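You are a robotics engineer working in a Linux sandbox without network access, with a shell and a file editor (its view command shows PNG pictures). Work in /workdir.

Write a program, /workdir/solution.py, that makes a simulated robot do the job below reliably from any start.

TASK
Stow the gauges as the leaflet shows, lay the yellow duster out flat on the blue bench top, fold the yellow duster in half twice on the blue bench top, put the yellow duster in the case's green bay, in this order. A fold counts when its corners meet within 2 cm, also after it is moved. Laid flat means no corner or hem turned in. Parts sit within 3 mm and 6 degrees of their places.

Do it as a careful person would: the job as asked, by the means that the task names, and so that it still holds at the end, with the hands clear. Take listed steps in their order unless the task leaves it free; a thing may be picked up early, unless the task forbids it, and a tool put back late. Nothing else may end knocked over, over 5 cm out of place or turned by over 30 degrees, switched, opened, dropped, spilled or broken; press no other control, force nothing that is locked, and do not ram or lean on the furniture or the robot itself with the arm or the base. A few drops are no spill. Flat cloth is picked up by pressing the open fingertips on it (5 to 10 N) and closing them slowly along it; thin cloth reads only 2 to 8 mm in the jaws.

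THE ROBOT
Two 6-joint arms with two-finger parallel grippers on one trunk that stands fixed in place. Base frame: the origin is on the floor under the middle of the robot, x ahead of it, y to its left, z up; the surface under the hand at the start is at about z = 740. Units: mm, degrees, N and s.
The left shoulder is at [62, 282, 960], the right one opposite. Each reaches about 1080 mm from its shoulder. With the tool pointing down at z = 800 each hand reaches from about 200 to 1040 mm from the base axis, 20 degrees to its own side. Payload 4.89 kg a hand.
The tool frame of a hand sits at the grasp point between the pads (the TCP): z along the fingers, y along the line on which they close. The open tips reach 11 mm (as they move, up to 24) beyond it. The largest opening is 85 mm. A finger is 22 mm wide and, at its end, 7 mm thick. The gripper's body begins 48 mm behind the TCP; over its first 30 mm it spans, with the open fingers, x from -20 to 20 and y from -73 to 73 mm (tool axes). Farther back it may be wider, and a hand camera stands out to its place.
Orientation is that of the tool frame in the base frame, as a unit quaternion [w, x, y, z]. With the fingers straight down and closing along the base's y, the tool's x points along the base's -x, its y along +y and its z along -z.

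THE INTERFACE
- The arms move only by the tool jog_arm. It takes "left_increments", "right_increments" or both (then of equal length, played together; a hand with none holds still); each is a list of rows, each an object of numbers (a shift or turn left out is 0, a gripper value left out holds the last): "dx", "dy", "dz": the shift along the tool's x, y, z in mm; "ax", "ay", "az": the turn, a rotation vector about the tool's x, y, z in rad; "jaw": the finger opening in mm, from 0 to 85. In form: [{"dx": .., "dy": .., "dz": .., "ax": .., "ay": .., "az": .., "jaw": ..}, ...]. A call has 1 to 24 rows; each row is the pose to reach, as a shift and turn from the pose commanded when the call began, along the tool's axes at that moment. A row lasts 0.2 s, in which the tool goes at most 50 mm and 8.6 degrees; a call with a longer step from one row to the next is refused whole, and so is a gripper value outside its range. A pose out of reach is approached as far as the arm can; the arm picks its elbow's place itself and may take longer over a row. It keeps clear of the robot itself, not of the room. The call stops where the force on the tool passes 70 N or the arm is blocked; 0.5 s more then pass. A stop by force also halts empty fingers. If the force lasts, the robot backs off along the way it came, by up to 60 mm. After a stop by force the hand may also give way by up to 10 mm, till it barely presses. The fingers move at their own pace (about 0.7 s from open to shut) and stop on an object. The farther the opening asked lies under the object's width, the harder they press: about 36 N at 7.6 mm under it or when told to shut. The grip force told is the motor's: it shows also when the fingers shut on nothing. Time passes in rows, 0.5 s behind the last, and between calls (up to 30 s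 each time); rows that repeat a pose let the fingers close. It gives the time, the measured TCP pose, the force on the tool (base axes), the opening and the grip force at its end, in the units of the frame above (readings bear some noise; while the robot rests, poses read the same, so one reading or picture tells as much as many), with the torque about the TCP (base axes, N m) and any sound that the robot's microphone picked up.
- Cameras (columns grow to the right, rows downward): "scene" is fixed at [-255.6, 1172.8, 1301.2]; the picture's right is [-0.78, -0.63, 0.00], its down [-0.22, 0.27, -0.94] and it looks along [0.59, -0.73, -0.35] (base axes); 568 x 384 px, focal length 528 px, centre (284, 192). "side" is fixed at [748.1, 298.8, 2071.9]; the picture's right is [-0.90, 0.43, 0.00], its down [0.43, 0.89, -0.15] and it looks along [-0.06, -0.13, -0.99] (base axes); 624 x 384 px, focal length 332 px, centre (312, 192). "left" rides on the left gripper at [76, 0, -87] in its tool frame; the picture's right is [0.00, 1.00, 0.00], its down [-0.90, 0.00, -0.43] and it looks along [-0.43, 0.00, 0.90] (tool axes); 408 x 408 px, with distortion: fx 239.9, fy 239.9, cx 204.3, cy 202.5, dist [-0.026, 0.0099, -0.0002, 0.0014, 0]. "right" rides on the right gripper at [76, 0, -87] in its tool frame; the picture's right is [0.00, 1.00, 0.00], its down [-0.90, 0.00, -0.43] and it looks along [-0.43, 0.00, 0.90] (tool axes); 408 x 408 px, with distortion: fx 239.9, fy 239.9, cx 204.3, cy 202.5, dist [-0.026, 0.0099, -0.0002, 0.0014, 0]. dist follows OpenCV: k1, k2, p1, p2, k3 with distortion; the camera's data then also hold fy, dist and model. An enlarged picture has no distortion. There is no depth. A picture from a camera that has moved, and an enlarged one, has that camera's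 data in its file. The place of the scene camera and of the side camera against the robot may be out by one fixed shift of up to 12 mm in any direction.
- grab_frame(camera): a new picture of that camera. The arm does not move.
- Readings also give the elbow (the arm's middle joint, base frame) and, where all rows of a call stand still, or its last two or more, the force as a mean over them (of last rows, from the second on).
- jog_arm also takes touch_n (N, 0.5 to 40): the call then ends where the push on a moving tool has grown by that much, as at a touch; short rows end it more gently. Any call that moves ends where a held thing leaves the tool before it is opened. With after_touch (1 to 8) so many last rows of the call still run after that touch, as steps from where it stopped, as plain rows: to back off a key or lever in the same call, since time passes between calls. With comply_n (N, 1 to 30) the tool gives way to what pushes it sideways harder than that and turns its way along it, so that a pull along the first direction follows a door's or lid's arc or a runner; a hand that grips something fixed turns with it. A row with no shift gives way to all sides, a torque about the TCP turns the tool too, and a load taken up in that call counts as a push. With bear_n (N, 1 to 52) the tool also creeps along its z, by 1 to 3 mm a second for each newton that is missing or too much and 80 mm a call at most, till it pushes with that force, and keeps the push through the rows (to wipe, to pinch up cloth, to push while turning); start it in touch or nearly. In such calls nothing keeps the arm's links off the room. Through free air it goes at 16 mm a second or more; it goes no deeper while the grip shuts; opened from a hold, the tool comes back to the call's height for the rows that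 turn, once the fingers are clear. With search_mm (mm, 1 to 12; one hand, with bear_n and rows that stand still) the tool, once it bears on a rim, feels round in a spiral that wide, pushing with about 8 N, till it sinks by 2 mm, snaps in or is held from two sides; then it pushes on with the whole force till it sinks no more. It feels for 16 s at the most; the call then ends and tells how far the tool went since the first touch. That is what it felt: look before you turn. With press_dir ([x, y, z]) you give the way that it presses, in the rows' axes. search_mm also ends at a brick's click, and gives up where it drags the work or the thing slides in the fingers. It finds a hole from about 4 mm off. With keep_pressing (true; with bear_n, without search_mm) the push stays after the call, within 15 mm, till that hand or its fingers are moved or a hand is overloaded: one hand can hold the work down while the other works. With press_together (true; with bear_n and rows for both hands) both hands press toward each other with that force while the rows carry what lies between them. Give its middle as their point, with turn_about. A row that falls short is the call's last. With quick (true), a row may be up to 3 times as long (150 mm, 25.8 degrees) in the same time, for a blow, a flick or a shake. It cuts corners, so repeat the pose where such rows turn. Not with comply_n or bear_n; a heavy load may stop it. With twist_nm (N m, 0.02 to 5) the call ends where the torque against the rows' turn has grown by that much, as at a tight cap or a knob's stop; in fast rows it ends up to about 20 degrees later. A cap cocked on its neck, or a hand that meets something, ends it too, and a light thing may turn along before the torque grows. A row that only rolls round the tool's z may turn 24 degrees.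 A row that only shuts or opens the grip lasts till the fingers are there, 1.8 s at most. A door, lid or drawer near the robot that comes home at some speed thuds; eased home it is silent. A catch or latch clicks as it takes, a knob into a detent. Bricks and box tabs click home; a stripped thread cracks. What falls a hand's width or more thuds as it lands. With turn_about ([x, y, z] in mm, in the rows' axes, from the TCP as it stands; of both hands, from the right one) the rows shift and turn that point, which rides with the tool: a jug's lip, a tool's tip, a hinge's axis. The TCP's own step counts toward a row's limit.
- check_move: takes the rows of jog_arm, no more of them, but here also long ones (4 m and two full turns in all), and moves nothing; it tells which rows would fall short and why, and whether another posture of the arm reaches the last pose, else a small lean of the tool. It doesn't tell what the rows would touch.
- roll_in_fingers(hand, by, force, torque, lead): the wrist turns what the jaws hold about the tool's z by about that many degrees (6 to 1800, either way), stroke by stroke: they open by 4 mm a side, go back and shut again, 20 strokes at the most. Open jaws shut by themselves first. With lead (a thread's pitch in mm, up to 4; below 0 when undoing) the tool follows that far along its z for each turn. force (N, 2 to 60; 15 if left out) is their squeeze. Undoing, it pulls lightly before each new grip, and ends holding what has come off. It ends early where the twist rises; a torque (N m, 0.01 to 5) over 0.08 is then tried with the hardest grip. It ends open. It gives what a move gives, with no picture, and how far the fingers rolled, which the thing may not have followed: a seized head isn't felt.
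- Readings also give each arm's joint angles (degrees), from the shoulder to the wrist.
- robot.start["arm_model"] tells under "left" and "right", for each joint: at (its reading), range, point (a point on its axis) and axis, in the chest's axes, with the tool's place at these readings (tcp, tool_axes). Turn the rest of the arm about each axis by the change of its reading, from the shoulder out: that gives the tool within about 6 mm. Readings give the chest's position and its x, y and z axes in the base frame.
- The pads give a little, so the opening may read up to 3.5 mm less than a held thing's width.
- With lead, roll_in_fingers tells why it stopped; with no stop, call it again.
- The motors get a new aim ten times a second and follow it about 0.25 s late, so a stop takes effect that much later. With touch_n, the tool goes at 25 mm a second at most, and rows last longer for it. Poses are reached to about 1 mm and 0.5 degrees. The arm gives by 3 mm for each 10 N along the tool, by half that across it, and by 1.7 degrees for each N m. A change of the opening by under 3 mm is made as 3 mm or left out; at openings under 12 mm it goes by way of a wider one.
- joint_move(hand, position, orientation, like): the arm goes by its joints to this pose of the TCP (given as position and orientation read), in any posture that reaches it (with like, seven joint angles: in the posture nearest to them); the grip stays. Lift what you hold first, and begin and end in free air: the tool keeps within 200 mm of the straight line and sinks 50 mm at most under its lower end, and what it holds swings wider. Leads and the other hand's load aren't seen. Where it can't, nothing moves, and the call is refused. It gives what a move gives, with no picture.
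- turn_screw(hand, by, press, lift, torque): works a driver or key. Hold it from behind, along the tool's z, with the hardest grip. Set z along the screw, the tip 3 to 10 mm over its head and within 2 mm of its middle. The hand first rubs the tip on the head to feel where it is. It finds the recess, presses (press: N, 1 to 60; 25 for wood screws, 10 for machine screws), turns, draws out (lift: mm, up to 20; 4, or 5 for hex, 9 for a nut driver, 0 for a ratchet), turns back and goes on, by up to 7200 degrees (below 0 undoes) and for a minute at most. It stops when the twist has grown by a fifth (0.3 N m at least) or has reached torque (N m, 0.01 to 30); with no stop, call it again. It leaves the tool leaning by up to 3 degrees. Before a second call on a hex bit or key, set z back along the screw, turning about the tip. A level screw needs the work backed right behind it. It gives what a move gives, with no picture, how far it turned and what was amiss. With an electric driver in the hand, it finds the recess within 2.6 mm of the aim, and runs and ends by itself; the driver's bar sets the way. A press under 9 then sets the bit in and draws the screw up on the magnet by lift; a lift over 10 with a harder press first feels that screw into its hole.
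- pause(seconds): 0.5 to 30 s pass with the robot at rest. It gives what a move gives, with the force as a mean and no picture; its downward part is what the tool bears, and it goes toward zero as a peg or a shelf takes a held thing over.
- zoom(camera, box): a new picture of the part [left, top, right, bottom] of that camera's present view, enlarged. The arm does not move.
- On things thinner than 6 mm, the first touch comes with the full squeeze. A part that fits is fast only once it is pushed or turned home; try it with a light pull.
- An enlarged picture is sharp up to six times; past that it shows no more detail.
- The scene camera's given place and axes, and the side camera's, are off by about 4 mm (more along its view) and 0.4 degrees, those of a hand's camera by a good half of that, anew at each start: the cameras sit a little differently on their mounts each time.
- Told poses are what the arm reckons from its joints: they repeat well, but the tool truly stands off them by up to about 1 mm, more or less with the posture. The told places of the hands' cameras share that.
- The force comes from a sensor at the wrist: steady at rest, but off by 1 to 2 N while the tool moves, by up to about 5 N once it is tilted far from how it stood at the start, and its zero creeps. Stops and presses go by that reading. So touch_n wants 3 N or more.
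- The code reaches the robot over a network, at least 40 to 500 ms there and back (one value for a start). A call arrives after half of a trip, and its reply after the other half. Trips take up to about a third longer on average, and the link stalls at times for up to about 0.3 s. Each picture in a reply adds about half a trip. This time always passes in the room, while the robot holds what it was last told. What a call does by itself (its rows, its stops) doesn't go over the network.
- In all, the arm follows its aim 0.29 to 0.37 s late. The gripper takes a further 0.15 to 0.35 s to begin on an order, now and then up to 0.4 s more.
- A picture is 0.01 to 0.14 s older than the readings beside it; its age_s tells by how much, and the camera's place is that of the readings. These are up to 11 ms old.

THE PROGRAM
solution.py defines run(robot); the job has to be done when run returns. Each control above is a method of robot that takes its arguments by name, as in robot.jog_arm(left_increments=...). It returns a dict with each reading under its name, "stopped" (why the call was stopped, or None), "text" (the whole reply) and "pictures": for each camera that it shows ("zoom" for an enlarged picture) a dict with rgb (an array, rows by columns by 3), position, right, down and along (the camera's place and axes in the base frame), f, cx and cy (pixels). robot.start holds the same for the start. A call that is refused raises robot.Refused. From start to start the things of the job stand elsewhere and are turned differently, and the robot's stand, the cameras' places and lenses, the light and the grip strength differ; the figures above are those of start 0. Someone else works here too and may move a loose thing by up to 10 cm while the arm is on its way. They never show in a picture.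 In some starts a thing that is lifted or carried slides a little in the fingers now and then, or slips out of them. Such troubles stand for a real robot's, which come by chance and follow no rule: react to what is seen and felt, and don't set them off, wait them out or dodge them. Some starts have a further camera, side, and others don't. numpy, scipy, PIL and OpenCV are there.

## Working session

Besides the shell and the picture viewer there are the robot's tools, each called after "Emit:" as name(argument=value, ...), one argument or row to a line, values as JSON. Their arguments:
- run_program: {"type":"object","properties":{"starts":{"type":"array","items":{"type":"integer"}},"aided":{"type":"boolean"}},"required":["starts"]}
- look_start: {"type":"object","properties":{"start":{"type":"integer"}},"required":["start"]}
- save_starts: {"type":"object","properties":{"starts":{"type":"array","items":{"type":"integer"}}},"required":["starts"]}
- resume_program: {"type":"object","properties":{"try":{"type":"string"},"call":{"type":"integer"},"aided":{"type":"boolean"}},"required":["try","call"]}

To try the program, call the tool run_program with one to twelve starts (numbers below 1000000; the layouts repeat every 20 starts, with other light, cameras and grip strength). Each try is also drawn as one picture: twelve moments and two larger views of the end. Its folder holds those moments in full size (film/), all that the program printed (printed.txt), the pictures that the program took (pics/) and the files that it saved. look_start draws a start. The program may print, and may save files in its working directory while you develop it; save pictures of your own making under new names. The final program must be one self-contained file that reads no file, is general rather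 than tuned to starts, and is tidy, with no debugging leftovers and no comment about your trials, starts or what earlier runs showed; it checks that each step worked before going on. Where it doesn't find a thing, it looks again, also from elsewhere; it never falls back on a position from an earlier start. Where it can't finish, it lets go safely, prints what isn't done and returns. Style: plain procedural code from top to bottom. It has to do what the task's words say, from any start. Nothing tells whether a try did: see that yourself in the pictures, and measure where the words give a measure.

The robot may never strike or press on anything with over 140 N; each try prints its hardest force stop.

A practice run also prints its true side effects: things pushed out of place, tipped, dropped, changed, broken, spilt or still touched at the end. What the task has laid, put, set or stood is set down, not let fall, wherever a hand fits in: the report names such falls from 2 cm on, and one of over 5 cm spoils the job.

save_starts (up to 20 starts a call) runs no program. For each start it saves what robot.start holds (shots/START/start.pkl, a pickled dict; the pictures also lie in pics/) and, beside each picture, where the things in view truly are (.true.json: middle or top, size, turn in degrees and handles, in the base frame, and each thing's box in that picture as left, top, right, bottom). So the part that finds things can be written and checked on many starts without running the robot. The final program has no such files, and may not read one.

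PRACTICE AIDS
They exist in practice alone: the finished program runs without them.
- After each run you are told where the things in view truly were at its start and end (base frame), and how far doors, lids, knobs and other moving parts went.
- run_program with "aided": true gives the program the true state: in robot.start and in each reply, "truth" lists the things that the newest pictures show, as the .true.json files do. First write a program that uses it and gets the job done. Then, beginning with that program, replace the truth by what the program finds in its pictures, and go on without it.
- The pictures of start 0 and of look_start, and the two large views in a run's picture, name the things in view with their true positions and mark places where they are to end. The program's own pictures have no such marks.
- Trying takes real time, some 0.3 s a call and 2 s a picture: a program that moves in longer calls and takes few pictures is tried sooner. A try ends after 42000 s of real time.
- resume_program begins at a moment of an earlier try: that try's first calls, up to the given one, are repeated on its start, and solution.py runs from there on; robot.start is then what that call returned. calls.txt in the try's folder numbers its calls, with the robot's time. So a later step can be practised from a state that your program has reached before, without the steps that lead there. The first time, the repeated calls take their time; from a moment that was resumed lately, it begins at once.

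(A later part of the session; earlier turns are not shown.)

```bash
cd /workdir && cat src/60_outline.py src/70_spread.py
```

```text
# ---------------------------------------------------------------- the duster's outline

SIDE = 285.0


def left_of(direction):
    return np.array([-direction[1], direction[0]])


def trace(grid, mask):
    """The mask's outline, anticlockwise, with a point every millimetre."""
    contours, _ = cv2.findContours(mask.astype(np.uint8), cv2.RETR_EXTERNAL, cv2.CHAIN_APPROX_NONE)
    columns, rows = max(contours, key=len)[:, 0].T
    points = ndimage.gaussian_filter1d(grid.xy[rows, columns], 1.2, axis=0, mode="wrap")
    if cv2.contourArea(points.astype(np.float32), True) < 0:
        points = points[::-1]
    points = np.vstack([points, points[:1]])
    way = np.r_[0.0, np.cumsum(np.linalg.norm(np.diff(points, axis=0), axis=1))]
    return np.stack([np.interp(np.arange(0.0, way[-1] - 0.5), way, points[:, k]) for k in (0, 1)], -1)


def stretch_of(outline, first, last):
    return outline[np.arange(first, last + 1) % len(outline)]


def bends(outline, reach):
    """By how many degrees the outline turns left at each of its points."""
    ahead, behind = np.roll(outline, -reach, 0) - outline, outline - np.roll(outline, reach, 0)
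    return wrap(np.degrees(np.arctan2(ahead[:, 1], ahead[:, 0]) - np.arctan2(behind[:, 1], behind[:, 0])))


def straight_line(points):
    """A point on the line through the points, its direction, and how far the points stray from it."""
    middle = points.mean(0)
    direction = np.linalg.svd(points - middle, full_matrices=False)[2][0]
    direction = direction * np.sign(direction @ (points[-1] - points[0]))
    return middle, direction, float(np.abs((points - middle) @ left_of(direction)).max())


def free_corners(outline):
    """The sharp right angles between straight hems, in their order along the outline."""
    bend = bends(outline, 10)
    corners = []
    for index in np.flatnonzero((bend > 55) & (bend == ndimage.maximum_filter1d(bend, 31, mode="wrap"))):
        before, incoming, stray_in = straight_line(stretch_of(outline, index - 45, index - 5))
        after, outgoing, stray_out = straight_line(stretch_of(outline, index + 5, index + 45))
        if abs(wrap(bearing(outgoing) - bearing(incoming)) - 90) < 20 and max(stray_in, stray_out) < 3.0:
            xy = before + incoming * ((after - before) @ left_of(outgoing)) / (incoming @ left_of(outgoing))
            if length(xy - outline[index]) < 5.0:
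                corners.append(SimpleNamespace(xy=xy, incoming=incoming, outgoing=outgoing))
    return corners


def read_duster(rig, picture, near, z):
    """The duster as the picture shows it from above, if it lies at the height z, or None."""
    grid = make_grid(np.asarray(near) - 330.0, np.asarray(near) + 330.0, 1.0)
    image, seen = from_above(picture, grid, z)
    blueness, greenness = tints(image)
    core = largest(ndimage.binary_opening(is_yellow(image) & seen & (grid.xy[..., 0] > rig.front - 15), iterations=2))
    pale = seen & (blueness < -0.2) & (greenness - blueness > 0.2) & (greenness > -0.3) & (distance_to(grid, core) < 25)
    mask = ndimage.binary_fill_holes(largest(ndimage.binary_opening(pale)))
    if core.sum() < 3000:
        return None
    outline = trace(grid, mask)
    centre, sides, angle = fit_rectangle(outline)
    if sides[0] < sides[1]:
        sides, angle = sides[::-1], angle + 90.0
    return SimpleNamespace(picture=picture, grid=grid, mask=mask, outline=outline, corners=free_corners(outline),
                           share=mask.sum() / SIDE ** 2, middle=grid.xy[mask].mean(0),
                           centre=centre, sides=sides, angle=wrap(angle, 180.0),
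                           whole=not (ndimage.binary_dilation(mask, iterations=4) & ~ndimage.binary_erosion(seen)).any())


def lies_flat(duster):
    corners = np.array([corner.xy for corner in duster.corners])
    return len(corners) == 4 and duster.share > 0.96 \
        and np.linalg.norm(corners - np.roll(corners, 1, 0), axis=1).min() > SIDE - 12


def lies_folded(duster, long, short):
    """Whether the outline is a full rectangle of these shares of the duster's side, as when the corners meet."""
    excess = duster.sides - SIDE * np.array([long, short])
    return bool(np.all((excess > -14.0) & (excess < 17.0))) and duster.share > 0.93 * long * short \
        and duster.share * SIDE ** 2 > 0.87 * duster.sides.prod()


def slack_hems(duster):
    """The pairs of neighbouring free corners that lie too near together, the nearest first."""
    pairs = [(first, second) for first, second in zip(duster.corners, duster.corners[1:] + duster.corners[:1])
             if 150.0 < length(second.xy - first.xy) < SIDE - 10.0
             and min(first.outgoing @ unit(second.xy - first.xy), second.incoming @ unit(second.xy - first.xy)) > 0.75]
    return sorted(pairs, key=lambda pair: length(pair[1].xy - pair[0].xy))


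def creases(duster):
    """The points at which the duster shows the sharp shade of a crease."""
    image, _ = from_above(duster.picture, duster.grid, BENCH + 3.0)
    tone = np.log(image[..., :2].astype(np.float32).mean(2) + 25.0)
    shade = cv2.GaussianBlur(tone, (0, 0), 5.0) - cv2.GaussianBlur(tone, (0, 0), 1.5)
    return duster.grid.xy[(shade > 0.025) & (distance_to(duster.grid, ~duster.mask) > 9.0)]


def ragged_side(duster, combed):
    """The bearing of the side with the most cloth turned in; combed tells that the near side was just done."""
    ways = duster.angle + 90.0 * np.arange(4)
    outward = heading(ways)
    clean = sum((unit(corner.xy - duster.middle) for corner in duster.corners), np.zeros(2))
    reach = duster.outline @ outward
    depths = reach.max(0) - reach
    dents = np.array([depths[depths.argmin(1) == side, side].mean() for side in range(4)])
    points = creases(duster)
    creased = ((points - duster.centre) @ outward).sum(0) / (len(points) + 100.0)
    missing = np.maximum(SIDE - 8.0 - np.ptp(reach, axis=0), 0.0)
    needs = (missing + dents + creased / 2) / 25.0 - 3.0 * (len(duster.corners) < 4) * clean @ outward
    return ways[np.argmax(needs - 100.0 * combed * (np.abs(wrap(ways - 180.0)) < 45.0))]


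# ---------------------------------------------------------------- spreading the duster

GLIDE_PUSH = 5.0


def tips_at(xy, z, turn, jaw):
    """The waypoint that has the middle between the fingertips at this place."""
    return at_height(xy, z) - turn[:, 2] * tip_reach(jaw), turn, jaw


def lead(rig, routes, step=35.0):
    """Like follow, for a way that has to be free."""
    if max(stretch(hand, place, turn) for hand, route in routes.items() for place, turn, _ in route) > 0.985:
        raise Stuck("a place is out of reach")
    insist(follow(rig, routes, step))


def beside_case(rig, gap):
    """The y that lies this far to the left of the case."""
    return case_corners(rig)[:, 1].max() + gap


def hand_for(places, z):
    """The right hand if it reaches all these places with ease, else the one that reaches them better."""
    needs = {hand: max(stretch(hand, at_height(xy, z), downward()) for xy in places) for hand in HANDS}
    return "right" if needs["right"] < 0.92 else min(needs, key=needs.get)


def watch(rig, xy, radius):
    """A picture from above of what lies within radius of the point; the right hand takes it where it reaches."""
    height, turn = 2.3 * radius, downward()
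    for hand, aside in (("right", 0.0), ("right", -0.25), ("left", 0.0)):
        place = at_height(xy + height * np.array([-0.177, aside]), BENCH + height) - turn @ CAMERA_AT
        if stretch(hand, place, turn) < 0.95 and (hand == "left" or place[1] < 230):
            break
    while stretch(hand, place, turn) > 0.95:
        place[:2] -= 10.0 * unit(place[:2] - ARM_BASE[hand])
    go_to(rig, hand, place, turn, 85.0)
    return take_closeup(rig, hand, at_height(xy, BENCH), 1.25 * radius)


def find_duster(rig, radius=215.0, z=BENCH + 3.0):
    """Looks for the duster where it was last, then all along the bench."""
    for xy in [rig.duster_at] + [np.array([rig.front + 200.0, y]) for y in (300.0, 0.0, 550.0, -300.0)]:
        for attempt in range(3):
            picture = watch(rig, xy, radius)
            duster = read_duster(rig, picture, xy, z)
            if duster is None:
                break
            show_duster(picture, duster)
            if duster.whole or attempt == 2:
                rig.duster_at = duster.middle
                return duster
            xy, radius = duster.centre, min(radius + 40.0, 235.0)
        radius = 215.0
    raise Stuck("the duster was not found")


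def touch_down(rig, hand, xy, turn, jaw):
    """Sets the open fingertips on whatever lies at this place; gives the wrist's torque from before that."""
    go_to(rig, hand, *tips_at(xy, BENCH + 85.0, turn, jaw))
    stopped = follow(rig, {hand: [tips_at(xy, BENCH + 38.0, turn, jaw)]}, 20.0)
    unloaded = np.array(rig.reading[hand + "_wrist_torque"])
    if not stopped:
        follow(rig, {hand: [tips_at(xy, BENCH - 5.0, turn, jaw)]}, 5.0, touch_n=4.0)
    return unloaded


def level_fingers(rig, hand, yaw, unloaded):
    """Rolls the hand till both fingertips bear on the cloth, also where it is unevenly thick; gives the roll."""
    roll, change = 0.0, 0.0
    for _ in range(6):
        jog(rig, {hand: [(position(rig, hand), downward(yaw, 0.0, roll), None)] * 4}, bear_n=GLIDE_PUSH)
        lever = 1000.0 * (rig.reading[hand + "_wrist_torque"] - unloaded)[:2] @ heading(yaw) / GLIDE_PUSH
        note("  level", roll, lever, rig.reading[hand + "_ft_force"], position(rig, hand)[2])
        if abs(lever) < 24.0:
            break
        change = -change / 2 if change * lever < 0 else change or np.copysign(1.4, lever)
        roll += change
    return roll


def glide(rig, xy, legs, jaw=85.0):
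    """Slides the duster under two fingertips pressed on it at xy; each leg is (place, turn since the start).

    The fingertips end side by side along the bench's edge, as nearly as the wrist allows."""
    hand = hand_for([xy] + [place for place, _ in legs], BENCH + 110.0)
    low, high = WRIST_RANGE[hand]
    total = legs[-1][1]
    yaw = min(np.arange(max(low, low - total), min(high, high - total), 1.0),
              key=lambda yaw: abs(wrap(yaw + total, 180.0)) + abs(yaw + total) / 20)
    roll = level_fingers(rig, hand, yaw, touch_down(rig, hand, xy, downward(yaw), jaw))
    turned = 0.0
    for place, angle in legs:
        turn, here = downward(yaw + angle, 0.0, roll), position(rig, hand)
        target = np.array([max(place[0], rig.front + 22.0 + abs(turn[0, 1]) * jaw / 2), place[1], here[2]])
        route = [((here + target) / 2, downward(yaw + (turned + angle) / 2, 0.0, roll), None)] + [(target, turn, None)] * 2
        stopped = follow(rig, {hand: route}, 18.0, bear_n=GLIDE_PUSH)
        if stopped: note("GLIDE", hand, position(rig, hand) - target, rig.reading[hand + "_ft_force"], stopped)  # DEBUG
        turned = angle
    lift(rig, [hand], BENCH + 110.0)


def press_point(duster, wanted, margin):
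    """The place nearest to the wanted one that lies margin inside the duster's outline, or as far as any does."""
    depth = distance_to(duster.grid, ~duster.mask)
    inner = duster.grid.xy[depth >= min(margin, depth.max() - 2.0)]
    return inner[np.linalg.norm(inner - wanted, axis=1).argmin()]


def comb(rig, duster, way):
    """Turns that side of the duster to the bench's front edge, lets it hang over, and draws it back."""
    note("comb", way)
    xy = press_point(duster, duster.centre - 40.0 * heading(way), 60.0)
    angle = wrap(180.0 - way)
    y = beside_case(rig, 225.0)
    glide(rig, xy, [(np.array([rig.front + x, y]), angle) for x in (190.0, 0.0, 238.0)])
    rig.duster_at = np.array([rig.front + 190.0, y])


def pull_taut(rig, first, second):
    """Presses on two neighbouring corners, one with each hand, and draws them apart till their hem is straight."""
    along = unit(second.xy - first.xy)
    middle = (first.xy + second.xy) / 2
    middle[1] = max(middle[1], beside_case(rig, SIDE / 2 + 15.0))
    jaw, routes = 30.0, {}
    for corner, hem, sign in ((first, first.outgoing, 1.0), (second, second.incoming, -1.0)):
        hand = "right" if sign * along[1] > 0 else "left"
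        ends = ((corner.xy, hem), (middle - sign * (SIDE / 2 + 3.0) * along, along))
        routes[hand] = [(xy + 19.0 * sign * way + 32.0 * left_of(way), downward(bearing(sign * way), -12.0)) for xy, way in ends]
    note("pull", first.xy, second.xy)
    lift(rig, HANDS, 940.0)
    lead(rig, {hand: [tips_at(xy, z, turn, jaw) for z in (900.0, BENCH + 25.0)] for hand, ((xy, turn), _) in routes.items()})
    lead(rig, {hand: [tips_at(xy, BENCH + 5.0, turn, jaw)] for hand, ((xy, turn), _) in routes.items()}, 5.0)
    jog(rig, {hand: [(position(rig, hand), axes(rig, hand), None)] * 4 for hand in HANDS}, bear_n=5.0)
    follow(rig, {hand: [(at_height(tips_at(xy, 0.0, turn, jaw)[0], position(rig, hand)[2]), turn, None)] * 2
                 for hand, (_, (xy, turn)) in routes.items()}, 7.0, bear_n=5.0)
    note("pulled", *[rig.reading[hand + "_ft_force"] for hand in HANDS], rig.reading["stopped"])
    lift(rig, HANDS, BENCH + 110.0)


def pinch(rig, hands, span):
    """Presses the open fingertips on the cloth and closes them slowly along it."""
    turns = {hand: axes(rig, hand) for hand in hands}
    for jaws in ([span] * 6, np.r_[np.arange(span, 0.0, -4.0), 0.0, 0.0, 0.0]):
        jog(rig, {hand: [(position(rig, hand), turns[hand], jaw) for jaw in jaws] for hand in hands}, bear_n=8.0)


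def shake_out(rig, duster, home):
    """Pinches the duster's upper layer near its rim, lifts it till it hangs open, and lets it down at home."""
    rim = duster.outline[np.linalg.norm(duster.outline - duster.middle, axis=1).argmax()]
    xy = press_point(duster, rim, 32.0)
    hand = hand_for([xy, home + [90.0, 0.0]], BENCH + 330.0)
    turn = downward(wrap(bearing(rim - duster.middle), 180.0))
    touch_down(rig, hand, xy, turn, 44.0)
    pinch(rig, [hand], 44.0)
    note("shake out", opening(rig, hand))
    if opening(rig, hand) > 1.7:
        top = in_reach(hand, at_height(xy, BENCH + 400.0), turn)
        lead(rig, {hand: [(top, turn, None)] + [tips_at(home + [x, 0.0], BENCH + z, downward(), 0.0)
                                                for x, z in ((-90, 370), (-40, 200), (90, 30))]}, 22.0)
        rig.duster_at = home
    set_jaws(rig, [hand], 50.0)
    lift(rig, [hand], BENCH + 140.0)


def askew(pair):
    """By how many degrees the line through two corners runs askew to the bench's front edge."""
    return wrap(bearing(pair[1].xy - pair[0].xy) - 90.0, 180.0)


def square_up(rig, duster, pair, home):
    """Slides the duster to home, with the hem between these corners along the bench's front edge."""
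    note("square up", askew(pair))
    xy = press_point(duster, duster.centre, 60.0)
    glide(rig, xy, [(home + spin(UP, -askew(pair))[:2, :2] @ (xy - duster.centre), -askew(pair))])
    rig.duster_at = home


def spread(rig):
    """Combs and pulls the duster out till it lies flat on the bench; gives it as it then lies."""
    home = np.array([rig.front + 185.0, beside_case(rig, 205.0)])
    last, combed, best, idle = None, False, 0.0, 0
    for _ in range(50):
        duster = find_duster(rig)
        on_bench = duster.outline[:, 0].min() > rig.front + 3.0
        if on_bench and lies_flat(duster):
            return duster
        best, idle = (duster.share, 0) if duster.share > best + 0.015 else (best, idle + 1)
        pairs = slack_hems(duster) if last is square_up or last and idle % 3 < 2 else []
        ready = [pair for pair in pairs if on_bench and abs(askew(pair)) < 35.0 and length(duster.centre - home) < 75.0]
        turned = [pair for pair in pairs if all(pair is not each for each in ready)]
        bunched = last is None and duster.sides[0] < 175.0 or case_gaps(rig, duster.middle)[0] < 50.0
        if bunched or idle > (15 if best > 0.75 else 7):
            shake_out(rig, duster, home)
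            last, combed, best = shake_out, False, 0.0
        elif ready and not (idle and last is pull_taut):
            pull_taut(rig, *ready[0])
            last = pull_taut
        elif turned and last is not square_up:
            square_up(rig, duster, turned[0], home)
            last, combed = square_up, False
        else:
            comb(rig, duster, ragged_side(duster, combed))
            last, combed = comb, True
    raise Stuck("the duster would not lie flat")
```

```bash
cd /workdir && cat src/80_fold.py src/90_main.py dev/dbg.py
```

```text
# ---------------------------------------------------------------- folding the duster and putting it away
# A hold gives each hand its place to the left of the hold's middle and its axes; the jaws close along x.
# Positive tilt leans the wrists toward +x; yaw turns the whole hold about the vertical.

OVERHANG = 21.0
GRIP_GAP = 3.0
GRIP_TILT = -34.0


def two_hands(half):
    lean = 8.0 if half < 70 else 0.0
    return {"left": (half, downward(-90.0, -lean)), "right": (-half, downward(90.0, -lean))}


def station(hold, xy, z, tilt=0.0, jaw=0.0, yaw=0.0, apart=0.0):
    return {hand: tips_at(xy + np.sign(offset) * max(abs(offset), apart) * heading(yaw + 90.0), z,
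                          spin(UP, yaw) @ spin([0, 1, 0], tilt) @ turn, jaw)
            for hand, (offset, turn) in hold.items()}


def by_hand(stations):
    return {hand: [each[hand] for each in stations] for hand in stations[0]}


def holding(rig, hold):
    note("holding", *[opening(rig, hand) for hand in hold])
    return all(opening(rig, hand) > 1.2 for hand in hold)


def put_down(rig, hands):
    """Lowers the hands, with whatever they hold, onto what lies beneath, lets go there and lifts them."""
    nearest = min(position(rig, hand)[0] for hand in hands)
    shift = np.array([max(rig.front + 150.0 - nearest, 0.0), 0.0, 0.0])
    follow(rig, {hand: [(at_height(position(rig, hand) + shift, max(position(rig, hand)[2], BENCH + 60.0)),
                         axes(rig, hand), None)] for hand in hands}, 20.0)
    follow(rig, {hand: [(at_height(position(rig, hand), BENCH + 30.0), axes(rig, hand), None)] for hand in hands},
           5.0, touch_n=5.0)
    set_jaws(rig, hands, max(opening(rig, hand) for hand in hands) + 30.0)
    lift(rig, hands, 940.0)


def carry(rig, hold, stations, step):
    """Carries the cloth through the stations; puts it down if a hand has lost it, and tells whether it got there."""
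    if not follow(rig, by_hand(stations), step) and holding(rig, hold):
        return True
    note("CARRY FAILED", rig.reading["stopped"], *[(position(rig, hand), opening(rig, hand)) for hand in hold])
    snap("carry", position(rig, "right"), 250)
    put_down(rig, list(hold))
    return False


def release(rig, hold, xy, z, tilt, yaw=0.0, sweep=42.0):
    """Opens the jaws and draws them off the way they lean, so that the upper finger strokes the end down."""
    away = np.sign(tilt) * heading(yaw)
    rise = np.sin(np.radians(abs(tilt))) / 2
    jog(rig, by_hand([station(hold, xy, z + jaw * rise, tilt, jaw, yaw) for jaw in (8, 14, 20, 26, 32, 32, 32, 32)]))
    lead(rig, by_hand([station(hold, xy + sweep * away, z + 32.0 * rise + 30.0 - sweep / 2, tilt * (1 - sweep / 120), 32.0, yaw),
                       station(hold, xy + (sweep + 10.0) * away, z + 80.0, tilt / 4, 32.0, yaw)]), 10.0)
    lead(rig, by_hand([station(hold, xy, 940.0, 0.0, 32.0, yaw, apart=140.0)]))


def fold_in_half(rig, duster):
    """Pinches up the flat duster's middle line, so that both halves hang, and lays them down together."""
    yaw, centre = wrap(duster.angle, 90.0), duster.centre
    width = np.ptp(duster.outline @ heading(yaw + 90.0))
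    hold, span = two_hands(width / 2 - 16.0), 52.0
    lift(rig, HANDS, 960.0)
    lead(rig, by_hand([station(hold, centre, z, 0.0, span, yaw) for z in (920.0, 760.0)]))
    lead(rig, by_hand([station(hold, centre, BENCH + 6.0, 0.0, span, yaw)]), 5.0)
    pinch(rig, HANDS, span)
    crease = np.array([rig.front + 150.0, beside_case(rig, width / 2 + 32.0)])
    while stretch("right", *station(hold, crease + [8.0, 0.0], 790.0, 40.0)["right"][:2]) > 0.975:
        crease[0] -= 3.0
    edge = np.array([rig.front, crease[1]])
    if carry(rig, hold, [station(hold, centre, BENCH + 22.0, yaw=yaw)] * 3, 10.0) and carry(
            rig, hold, [station(hold, centre, 925.0, yaw=yaw)] + [
                station(hold, edge + [x, 0.0], z, tilt) for x, z, tilt in ((-55, 925, 10), (-55, 845, 20), (0, 830, 35), (60, 800, 40))
            ] + [station(hold, crease - [35.0, 0.0], 772.0, 40.0), station(hold, crease, 756.0, 40.0)], 16.0):
        release(rig, hold, crease, 756.0, 40.0)
        rig.duster_at = crease - [55.0, 0.0]


def measure_front(rig, duster):
    """Finds the bench's front edge to either side of the duster."""
    grid = make_grid((rig.front - 15.0, duster.centre[1] - 160.0), (rig.front + 15.0, duster.centre[1] + 160.0), 0.5)
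    image, seen = from_above(duster.picture, grid, BENCH)
    bare = (seen & (read_grid(duster.grid, distance_to(duster.grid, duster.mask), grid.xy) > 10)).all(0)
    if bare.sum() > 40:
        blue = np.median(image[:, bare, 2].astype(float) - image[:, bare, 0], axis=1)
        rig.front = float(grid.xy[ndimage.gaussian_filter1d(blue, 2.0, order=1).argmax(), 0, 0])
    note("front", rig.front, bare.sum())


def clamp_end(rig, hold, y, layers):
    """Scoops up the end that juts over the bench's edge and takes it by its faces; tells whether all its layers are held."""
    edge = np.array([rig.front - GRIP_GAP, y])

    def lower_tip_at(x, z, jaw):
        along, up = jaw / 2 * heading(-GRIP_TILT)
        return station(hold, edge + [x + along, 0.0], z + up, GRIP_TILT, jaw)

    lift(rig, hold, 960.0)
    if "left" not in hold:
        park(rig, "left")
    lead(rig, by_hand([station(hold, edge + [x, 0.0], z, tilt, 85.0, apart=apart) for x, z, tilt, apart in
                       ((70, 950, 0, 140), (45, 880, -15, 0), (0, 800, GRIP_TILT, 0), (0, 745, GRIP_TILT, 0))]))
    lead(rig, by_hand([lower_tip_at(x, z, 85.0) for x, z in ((-32, 702), (-6, 703), (-5, 728), (0, 746))]), 6.0)
    jog(rig, by_hand([lower_tip_at(0.0, 746.0, jaw) for jaw in np.r_[np.arange(85.0, 0.0, -6.0), np.zeros(6)]]))
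    note("clamped", *[rig.reading[hand + "_ft_force"] for hand in hold])
    lead(rig, by_hand([station(hold, edge + [5.0, 0.0], BENCH + 25.0, GRIP_TILT)] * 3), 8.0)
    note("holding", *[opening(rig, hand) for hand in hold])
    if all(0.85 * layers < opening(rig, hand) < 7.0 for hand in hold):
        return True
    release(rig, hold, edge + [5.0, 0.0], BENCH + 20.0, GRIP_TILT, sweep=10.0)
    return False


def take_end(rig, duster, shape, forward, hold, aside):
    """Turns the folded duster's side at the bearing forward to +x, slides its near end over the bench's edge,
    and takes it there, aside from its middle. Gives the duster as it lay, or None if it is not of that shape."""
    y = max(beside_case(rig, 98.0), -20.0)
    for attempt in range(8):
        if not lies_folded(duster, *shape):
            break
        way = wrap(duster.angle, 90.0) + (0.0 if attempt else forward)
        jut = rig.front - np.percentile(duster.outline[:, 0], 6.0)
        note("jut", jut, way, duster.centre[1] - y)
        if attempt and abs(way) < 2.5 and abs(jut - OVERHANG) < 3.5 and abs(duster.centre[1] - y) < 8:
            if clamp_end(rig, hold, duster.centre[1] + aside, 1 / np.prod(shape)):
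                return duster
        else:
            half = -np.percentile((duster.outline - duster.centre) @ heading(way), 6.0)
            rig.duster_at = np.array([rig.front - OVERHANG + half, y])
            clear = np.array([rig.front + 170.0, y + 85.0])
            legs = [(clear, 0.0), (clear, -way)] if abs(way) > 10 else []
            glide(rig, duster.centre, legs + [(rig.duster_at, -way)])
        duster = find_duster(rig, 90.0 + 80.0 * shape[0])
        measure_front(rig, duster)
    return None


def fold_again(rig):
    """Carries the once folded duster's one end over to the other; tells whether it did."""
    hold = two_hands(48.0)
    strip = take_end(rig, find_duster(rig, 170.0), (1.0, 0.5), 90.0, hold, 0.0)
    if strip is None:
        return False
    y = strip.centre[1]
    near, far = np.percentile(strip.outline[:, 0], [6.0, 94.0])
    start = np.array([rig.front - GRIP_GAP, y])
    end = np.array([far - (start[0] - near) - 11.0, y + (far - near) / 2 * np.sin(np.radians(wrap(strip.angle, 180.0)))])
    way = ((0.08, 790, -30), (0.27, 825, -18), (0.5, 840, 0), (0.73, 820, 13), (0.92, 780, 23), (1.0, 756, 25))
    if not carry(rig, hold, [station(hold, start + share * (end - start), z, tilt) for share, z, tilt in way], 12.0):
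        return False
    release(rig, hold, end, 756.0, 25.0)
    rig.duster_at = np.array([far - 72.0, y])
    return True


def lay_in_bay(rig):
    """Takes the twice folded duster beside its four corners, and draws it over the case's wall into the bay.

    Tells whether it then lies there, still folded."""
    hold, aside = {"right": (0.0, downward(-90.0))}, 24.0
    packet = find_duster(rig, 130.0)
    relocate_case(rig)
    packet = take_end(rig, packet, (0.5, 0.5), 180.0, hold, -aside)
    if packet is None:
        return False
    yaw = rig.case[2] + 90.0
    edge = np.array([rig.front, packet.centre[1] - aside])
    end = on_case(rig, BAY_MIDDLE + [aside - 5.0, -42.0])
    rise = [station(hold, edge + [x, 0.0], z, tilt) for x, z, tilt in ((10, 800, -34), (60, 895, -30))]
    way = [station(hold, end + offset * heading(yaw), z, tilt, yaw=yaw) for offset, z, tilt in
           ((205, 895, -30), (190, 870, -32), (135, 848, -38), (75, 824, -42), (26, 796, -42), (0, 768, -40))]
    if not (carry(rig, hold, rise + way[:1], 16.0) and carry(rig, hold, way[1:], 11.0)):
        return False
    release(rig, hold, end, 768.0, -40.0, yaw, sweep=16.0)
    rig.duster_at = on_case(rig, BAY_MIDDLE)
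    packet = find_duster(rig, 130.0, BENCH + BAY_FLOOR + 7.0)
    off_middle = np.abs((packet.outline - on_case(rig, BAY_MIDDLE)) @ spin(UP, rig.case[2])[:2, :2]).max()
    note("in bay", off_middle)
    return lies_folded(packet, 0.5, 0.5) and off_middle < BAY_HALF + 6.0


def put_duster_away(rig):
    rig.duster_at = rig.grid.xy[rig.duster_area if rig.duster_area.any() else rig.bench].mean(0)
    for _ in range(3):
        fold_in_half(rig, spread(rig))
        if fold_again(rig) and lay_in_bay(rig):
            return
    raise Stuck("the duster does not lie neatly folded in the bay")


# ---------------------------------------------------------------- the job

def stand_clear(rig):
    """Sets down what the hands still hold, and takes them out of the way."""
    rig.reading = rig.robot.pause(seconds=0.5)
    busy = [hand for hand in HANDS if gripping(rig, hand)]
    if busy:
        put_down(rig, busy)
    for hand in HANDS:
        park(rig, hand)


def run(robot):
    rig = SimpleNamespace(robot=robot, reading=robot.start, camera_fix={hand: np.zeros(6) for hand in HANDS},
                          grid=make_grid((200.0, -800.0), (1300.0, 800.0), 2.5), surveys=0, filled=[], loose=[],
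                          front=0.0, leaflet=np.array([2000.0, 0.0, 0.0]))
    rig.lenses = {hand: robot.grab_frame(camera=hand)["pictures"][hand] for hand in HANDS}
    debug_start(rig)
    steps = [(find_everything, "find the case"), (stow_gauges, "stow the gauges"),
             (put_duster_away, "spread and fold the duster and put it in the bay")]
    try:
        while steps:
            steps[0][0](rig)
            steps.pop(0)
    except (Stuck, robot.Refused) as trouble:
        print(f"Not done: {'; '.join(what for _, what in steps)} ({trouble}).")
    stand_clear(rig)
    if not steps:
        print("Done: the gauges are stowed, and the duster lies folded in the bay.")
np.set_printoptions(precision=2,suppress=True,linewidth=200)
_rig=[None]
def _f(a):
    if isinstance(a,(float,np.floating)): return round(float(a),2)
    if isinstance(a,tuple): return ' '.join(str(_f(b)) for b in a)
    if isinstance(a,str) and a.startswith('stopped in'): return a[:75]
    return a
_n=[0]; _truth=[None]
class _Count:
    def __init__(s,r): s.r=r
    def __getattr__(s,k):
        v=getattr(s.r,k)
        if k in('start','Refused'): return v
        def f(**kw):
            _n[0]+=1
            r=v(**kw)
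            _truth[0]=duster_truth(r) or _truth[0]
            return r
        return f
_log=open("log.txt","w",buffering=1)
def note(*a):
    print('[%d %.0fs]'%(_n[0],_rig[0].reading['time_s']),*[_f(x) for x in a],file=_log)
def make_rig(robot):
    rig=SimpleNamespace(robot=_Count(robot),reading=robot.start,camera_fix={h:np.zeros(6) for h in HANDS},filled=[],loose=[],surveys=0,grid=make_grid((200.,-800.),(1300.,800.),2.5))
    _rig[0]=rig
    P=robot.start.get("pictures") or {}
    rig.lenses={h:(P[h] if h in P else rig.robot.grab_frame(camera=h)["pictures"][h]) for h in HANDS}
    rig.scene=P["scene"] if "scene" in P else rig.robot.grab_frame(camera="scene")["pictures"]["scene"]
    if "left_position" not in rig.reading: rig.reading=rig.robot.pause(seconds=0.5)
    return rig
def show(tag,p,*outs):
    im=cv2.resize(p['rgb'],None,fx=1.5,fy=1.5,interpolation=cv2.INTER_CUBIC)
    for o,c in zip(outs,((0,255,0),(255,255,0),(255,0,255))):
        for u,v in project(p,np.asarray(o)[:,:3]): cv2.circle(im,(int((u+.5)*1.5),int((v+.5)*1.5)),1,c,-1)
    cv2.imwrite('d%03d_%s.jpg'%(_n[0],tag),im[...,::-1])

def duster_truth(reply):
    for t in reply.get('truth') or []:
        if 'duster' in t['name']: return t
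def snap(tag,centre,radius=300):
    rig=_rig[0]; p=rig.scene; c=np.asarray(centre,float)
    u,v=project(p,c); h=p['f']*radius/((c-p['position'])@p['along'])
    H,W=p['rgb'].shape[:2]; hw=int(min(h*1.3,W/2)); hh=int(min(h*.88,H/2))
    u=int(np.clip(u,hw,W-hw)); v=int(np.clip(v,hh,H-hh))
    r=rig.robot.zoom(camera='scene',box=[u-hw,v-hh,u+hw,v+hh])
    cv2.imwrite('d%03d_%s.jpg'%(_n[0],tag),r['pictures']['zoom']['rgb'][...,::-1])
    t=duster_truth(r)
    if t: note('TRUTH',tag,{k:v for k,v in t.items() if k not in('name','box','corners')})
    return t
def handsnap(tag,hand,radius=45):
    rig=_rig[0]
    p=take_closeup(rig,hand,position(rig,hand)+axes(rig,hand)[:,2]*20,radius)
    cv2.imwrite('d%03d_%s.jpg'%(_n[0],tag),p['rgb'][...,::-1])
def show_duster(p,d):
    half=max(d.sides[0]*0.72,110); res=half/200
    g=make_grid(d.centre-half,d.centre+half,res); im=from_above(p,g,BENCH+3)[0].copy()
    def px(q): return tuple(int(round(v)) for v in cell_of(g,q[:2])[::-1])
    for q in d.outline[::5]: cv2.circle(im,px(q),0,(255,0,255),-1)
    for c in d.corners: cv2.circle(im,px(c.xy),6,(255,0,0),2)
    cv2.imwrite('d%03d_top.jpg'%_n[0],im[::-1,::-1,::-1])
    note('duster',d.centre.round(1),d.sides.round(),d.angle,'share',d.share,'whole' if d.whole else 'CUT',len(d.corners),'FLAT' if lies_flat(d) else '',_truth[0] and (_truth[0]['lies_open'],str(np.array(_truth[0]['own_corners']).astype(int).tolist()).replace(' ','')))
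def resume_rig(robot,front,case,fix,at):
    rig=make_rig(robot); rig.front=front; rig.case=np.array(case,float); rig.camera_fix['right']=np.array(fix,float); rig.duster_at=np.array(at,float)
    return rig
def debug_start(rig):
    _rig[0]=rig; rig.scene=rig.robot.start["pictures"]["scene"]; rig.robot=_Count(rig.robot); _n[0]=2
def corners_now(tag,centre=None,radius=70):
    rig=_rig[0]; p=rig.scene
    c=np.asarray(position(rig,'right') if centre is None else centre,float)
    u,v=project(p,c); h=p['f']*radius/((c-p['position'])@p['along'])
    H,W=p['rgb'].shape[:2]; hw=int(max(min(h*1.3,W/2),W/12)); hh=int(hw*H/W)
    u=int(np.clip(u,hw,W-hw)); v=int(np.clip(v,hh,H-hh))
    r=rig.robot.zoom(camera='scene',box=[u-hw,v-hh,u+hw,v+hh])
    cv2.imwrite('d%03d_%s.jpg'%(_n[0],tag),r['pictures']['zoom']['rgb'][...,::-1])
    t=duster_truth(r)
    note(tag,t and str(np.array(t['own_corners']).astype(int).tolist()).replace(' ',''),'jaws',opening(rig,'left'),opening(rig,'right'))
def sidesnap(tag,hand,point,radius=45):
    rig=_rig[0]
    p=take_closeup(rig,hand,np.asarray(point,float),radius)
    cv2.imwrite('d%03d_%s.jpg'%(_n[0],tag),p['rgb'][...,::-1])
    t=_truth[0]
    note(tag,t and str(np.array(t['own_corners']).astype(int).tolist()).replace(' ',''),'jaws',opening(rig,'left'),opening(rig,'right'))
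```

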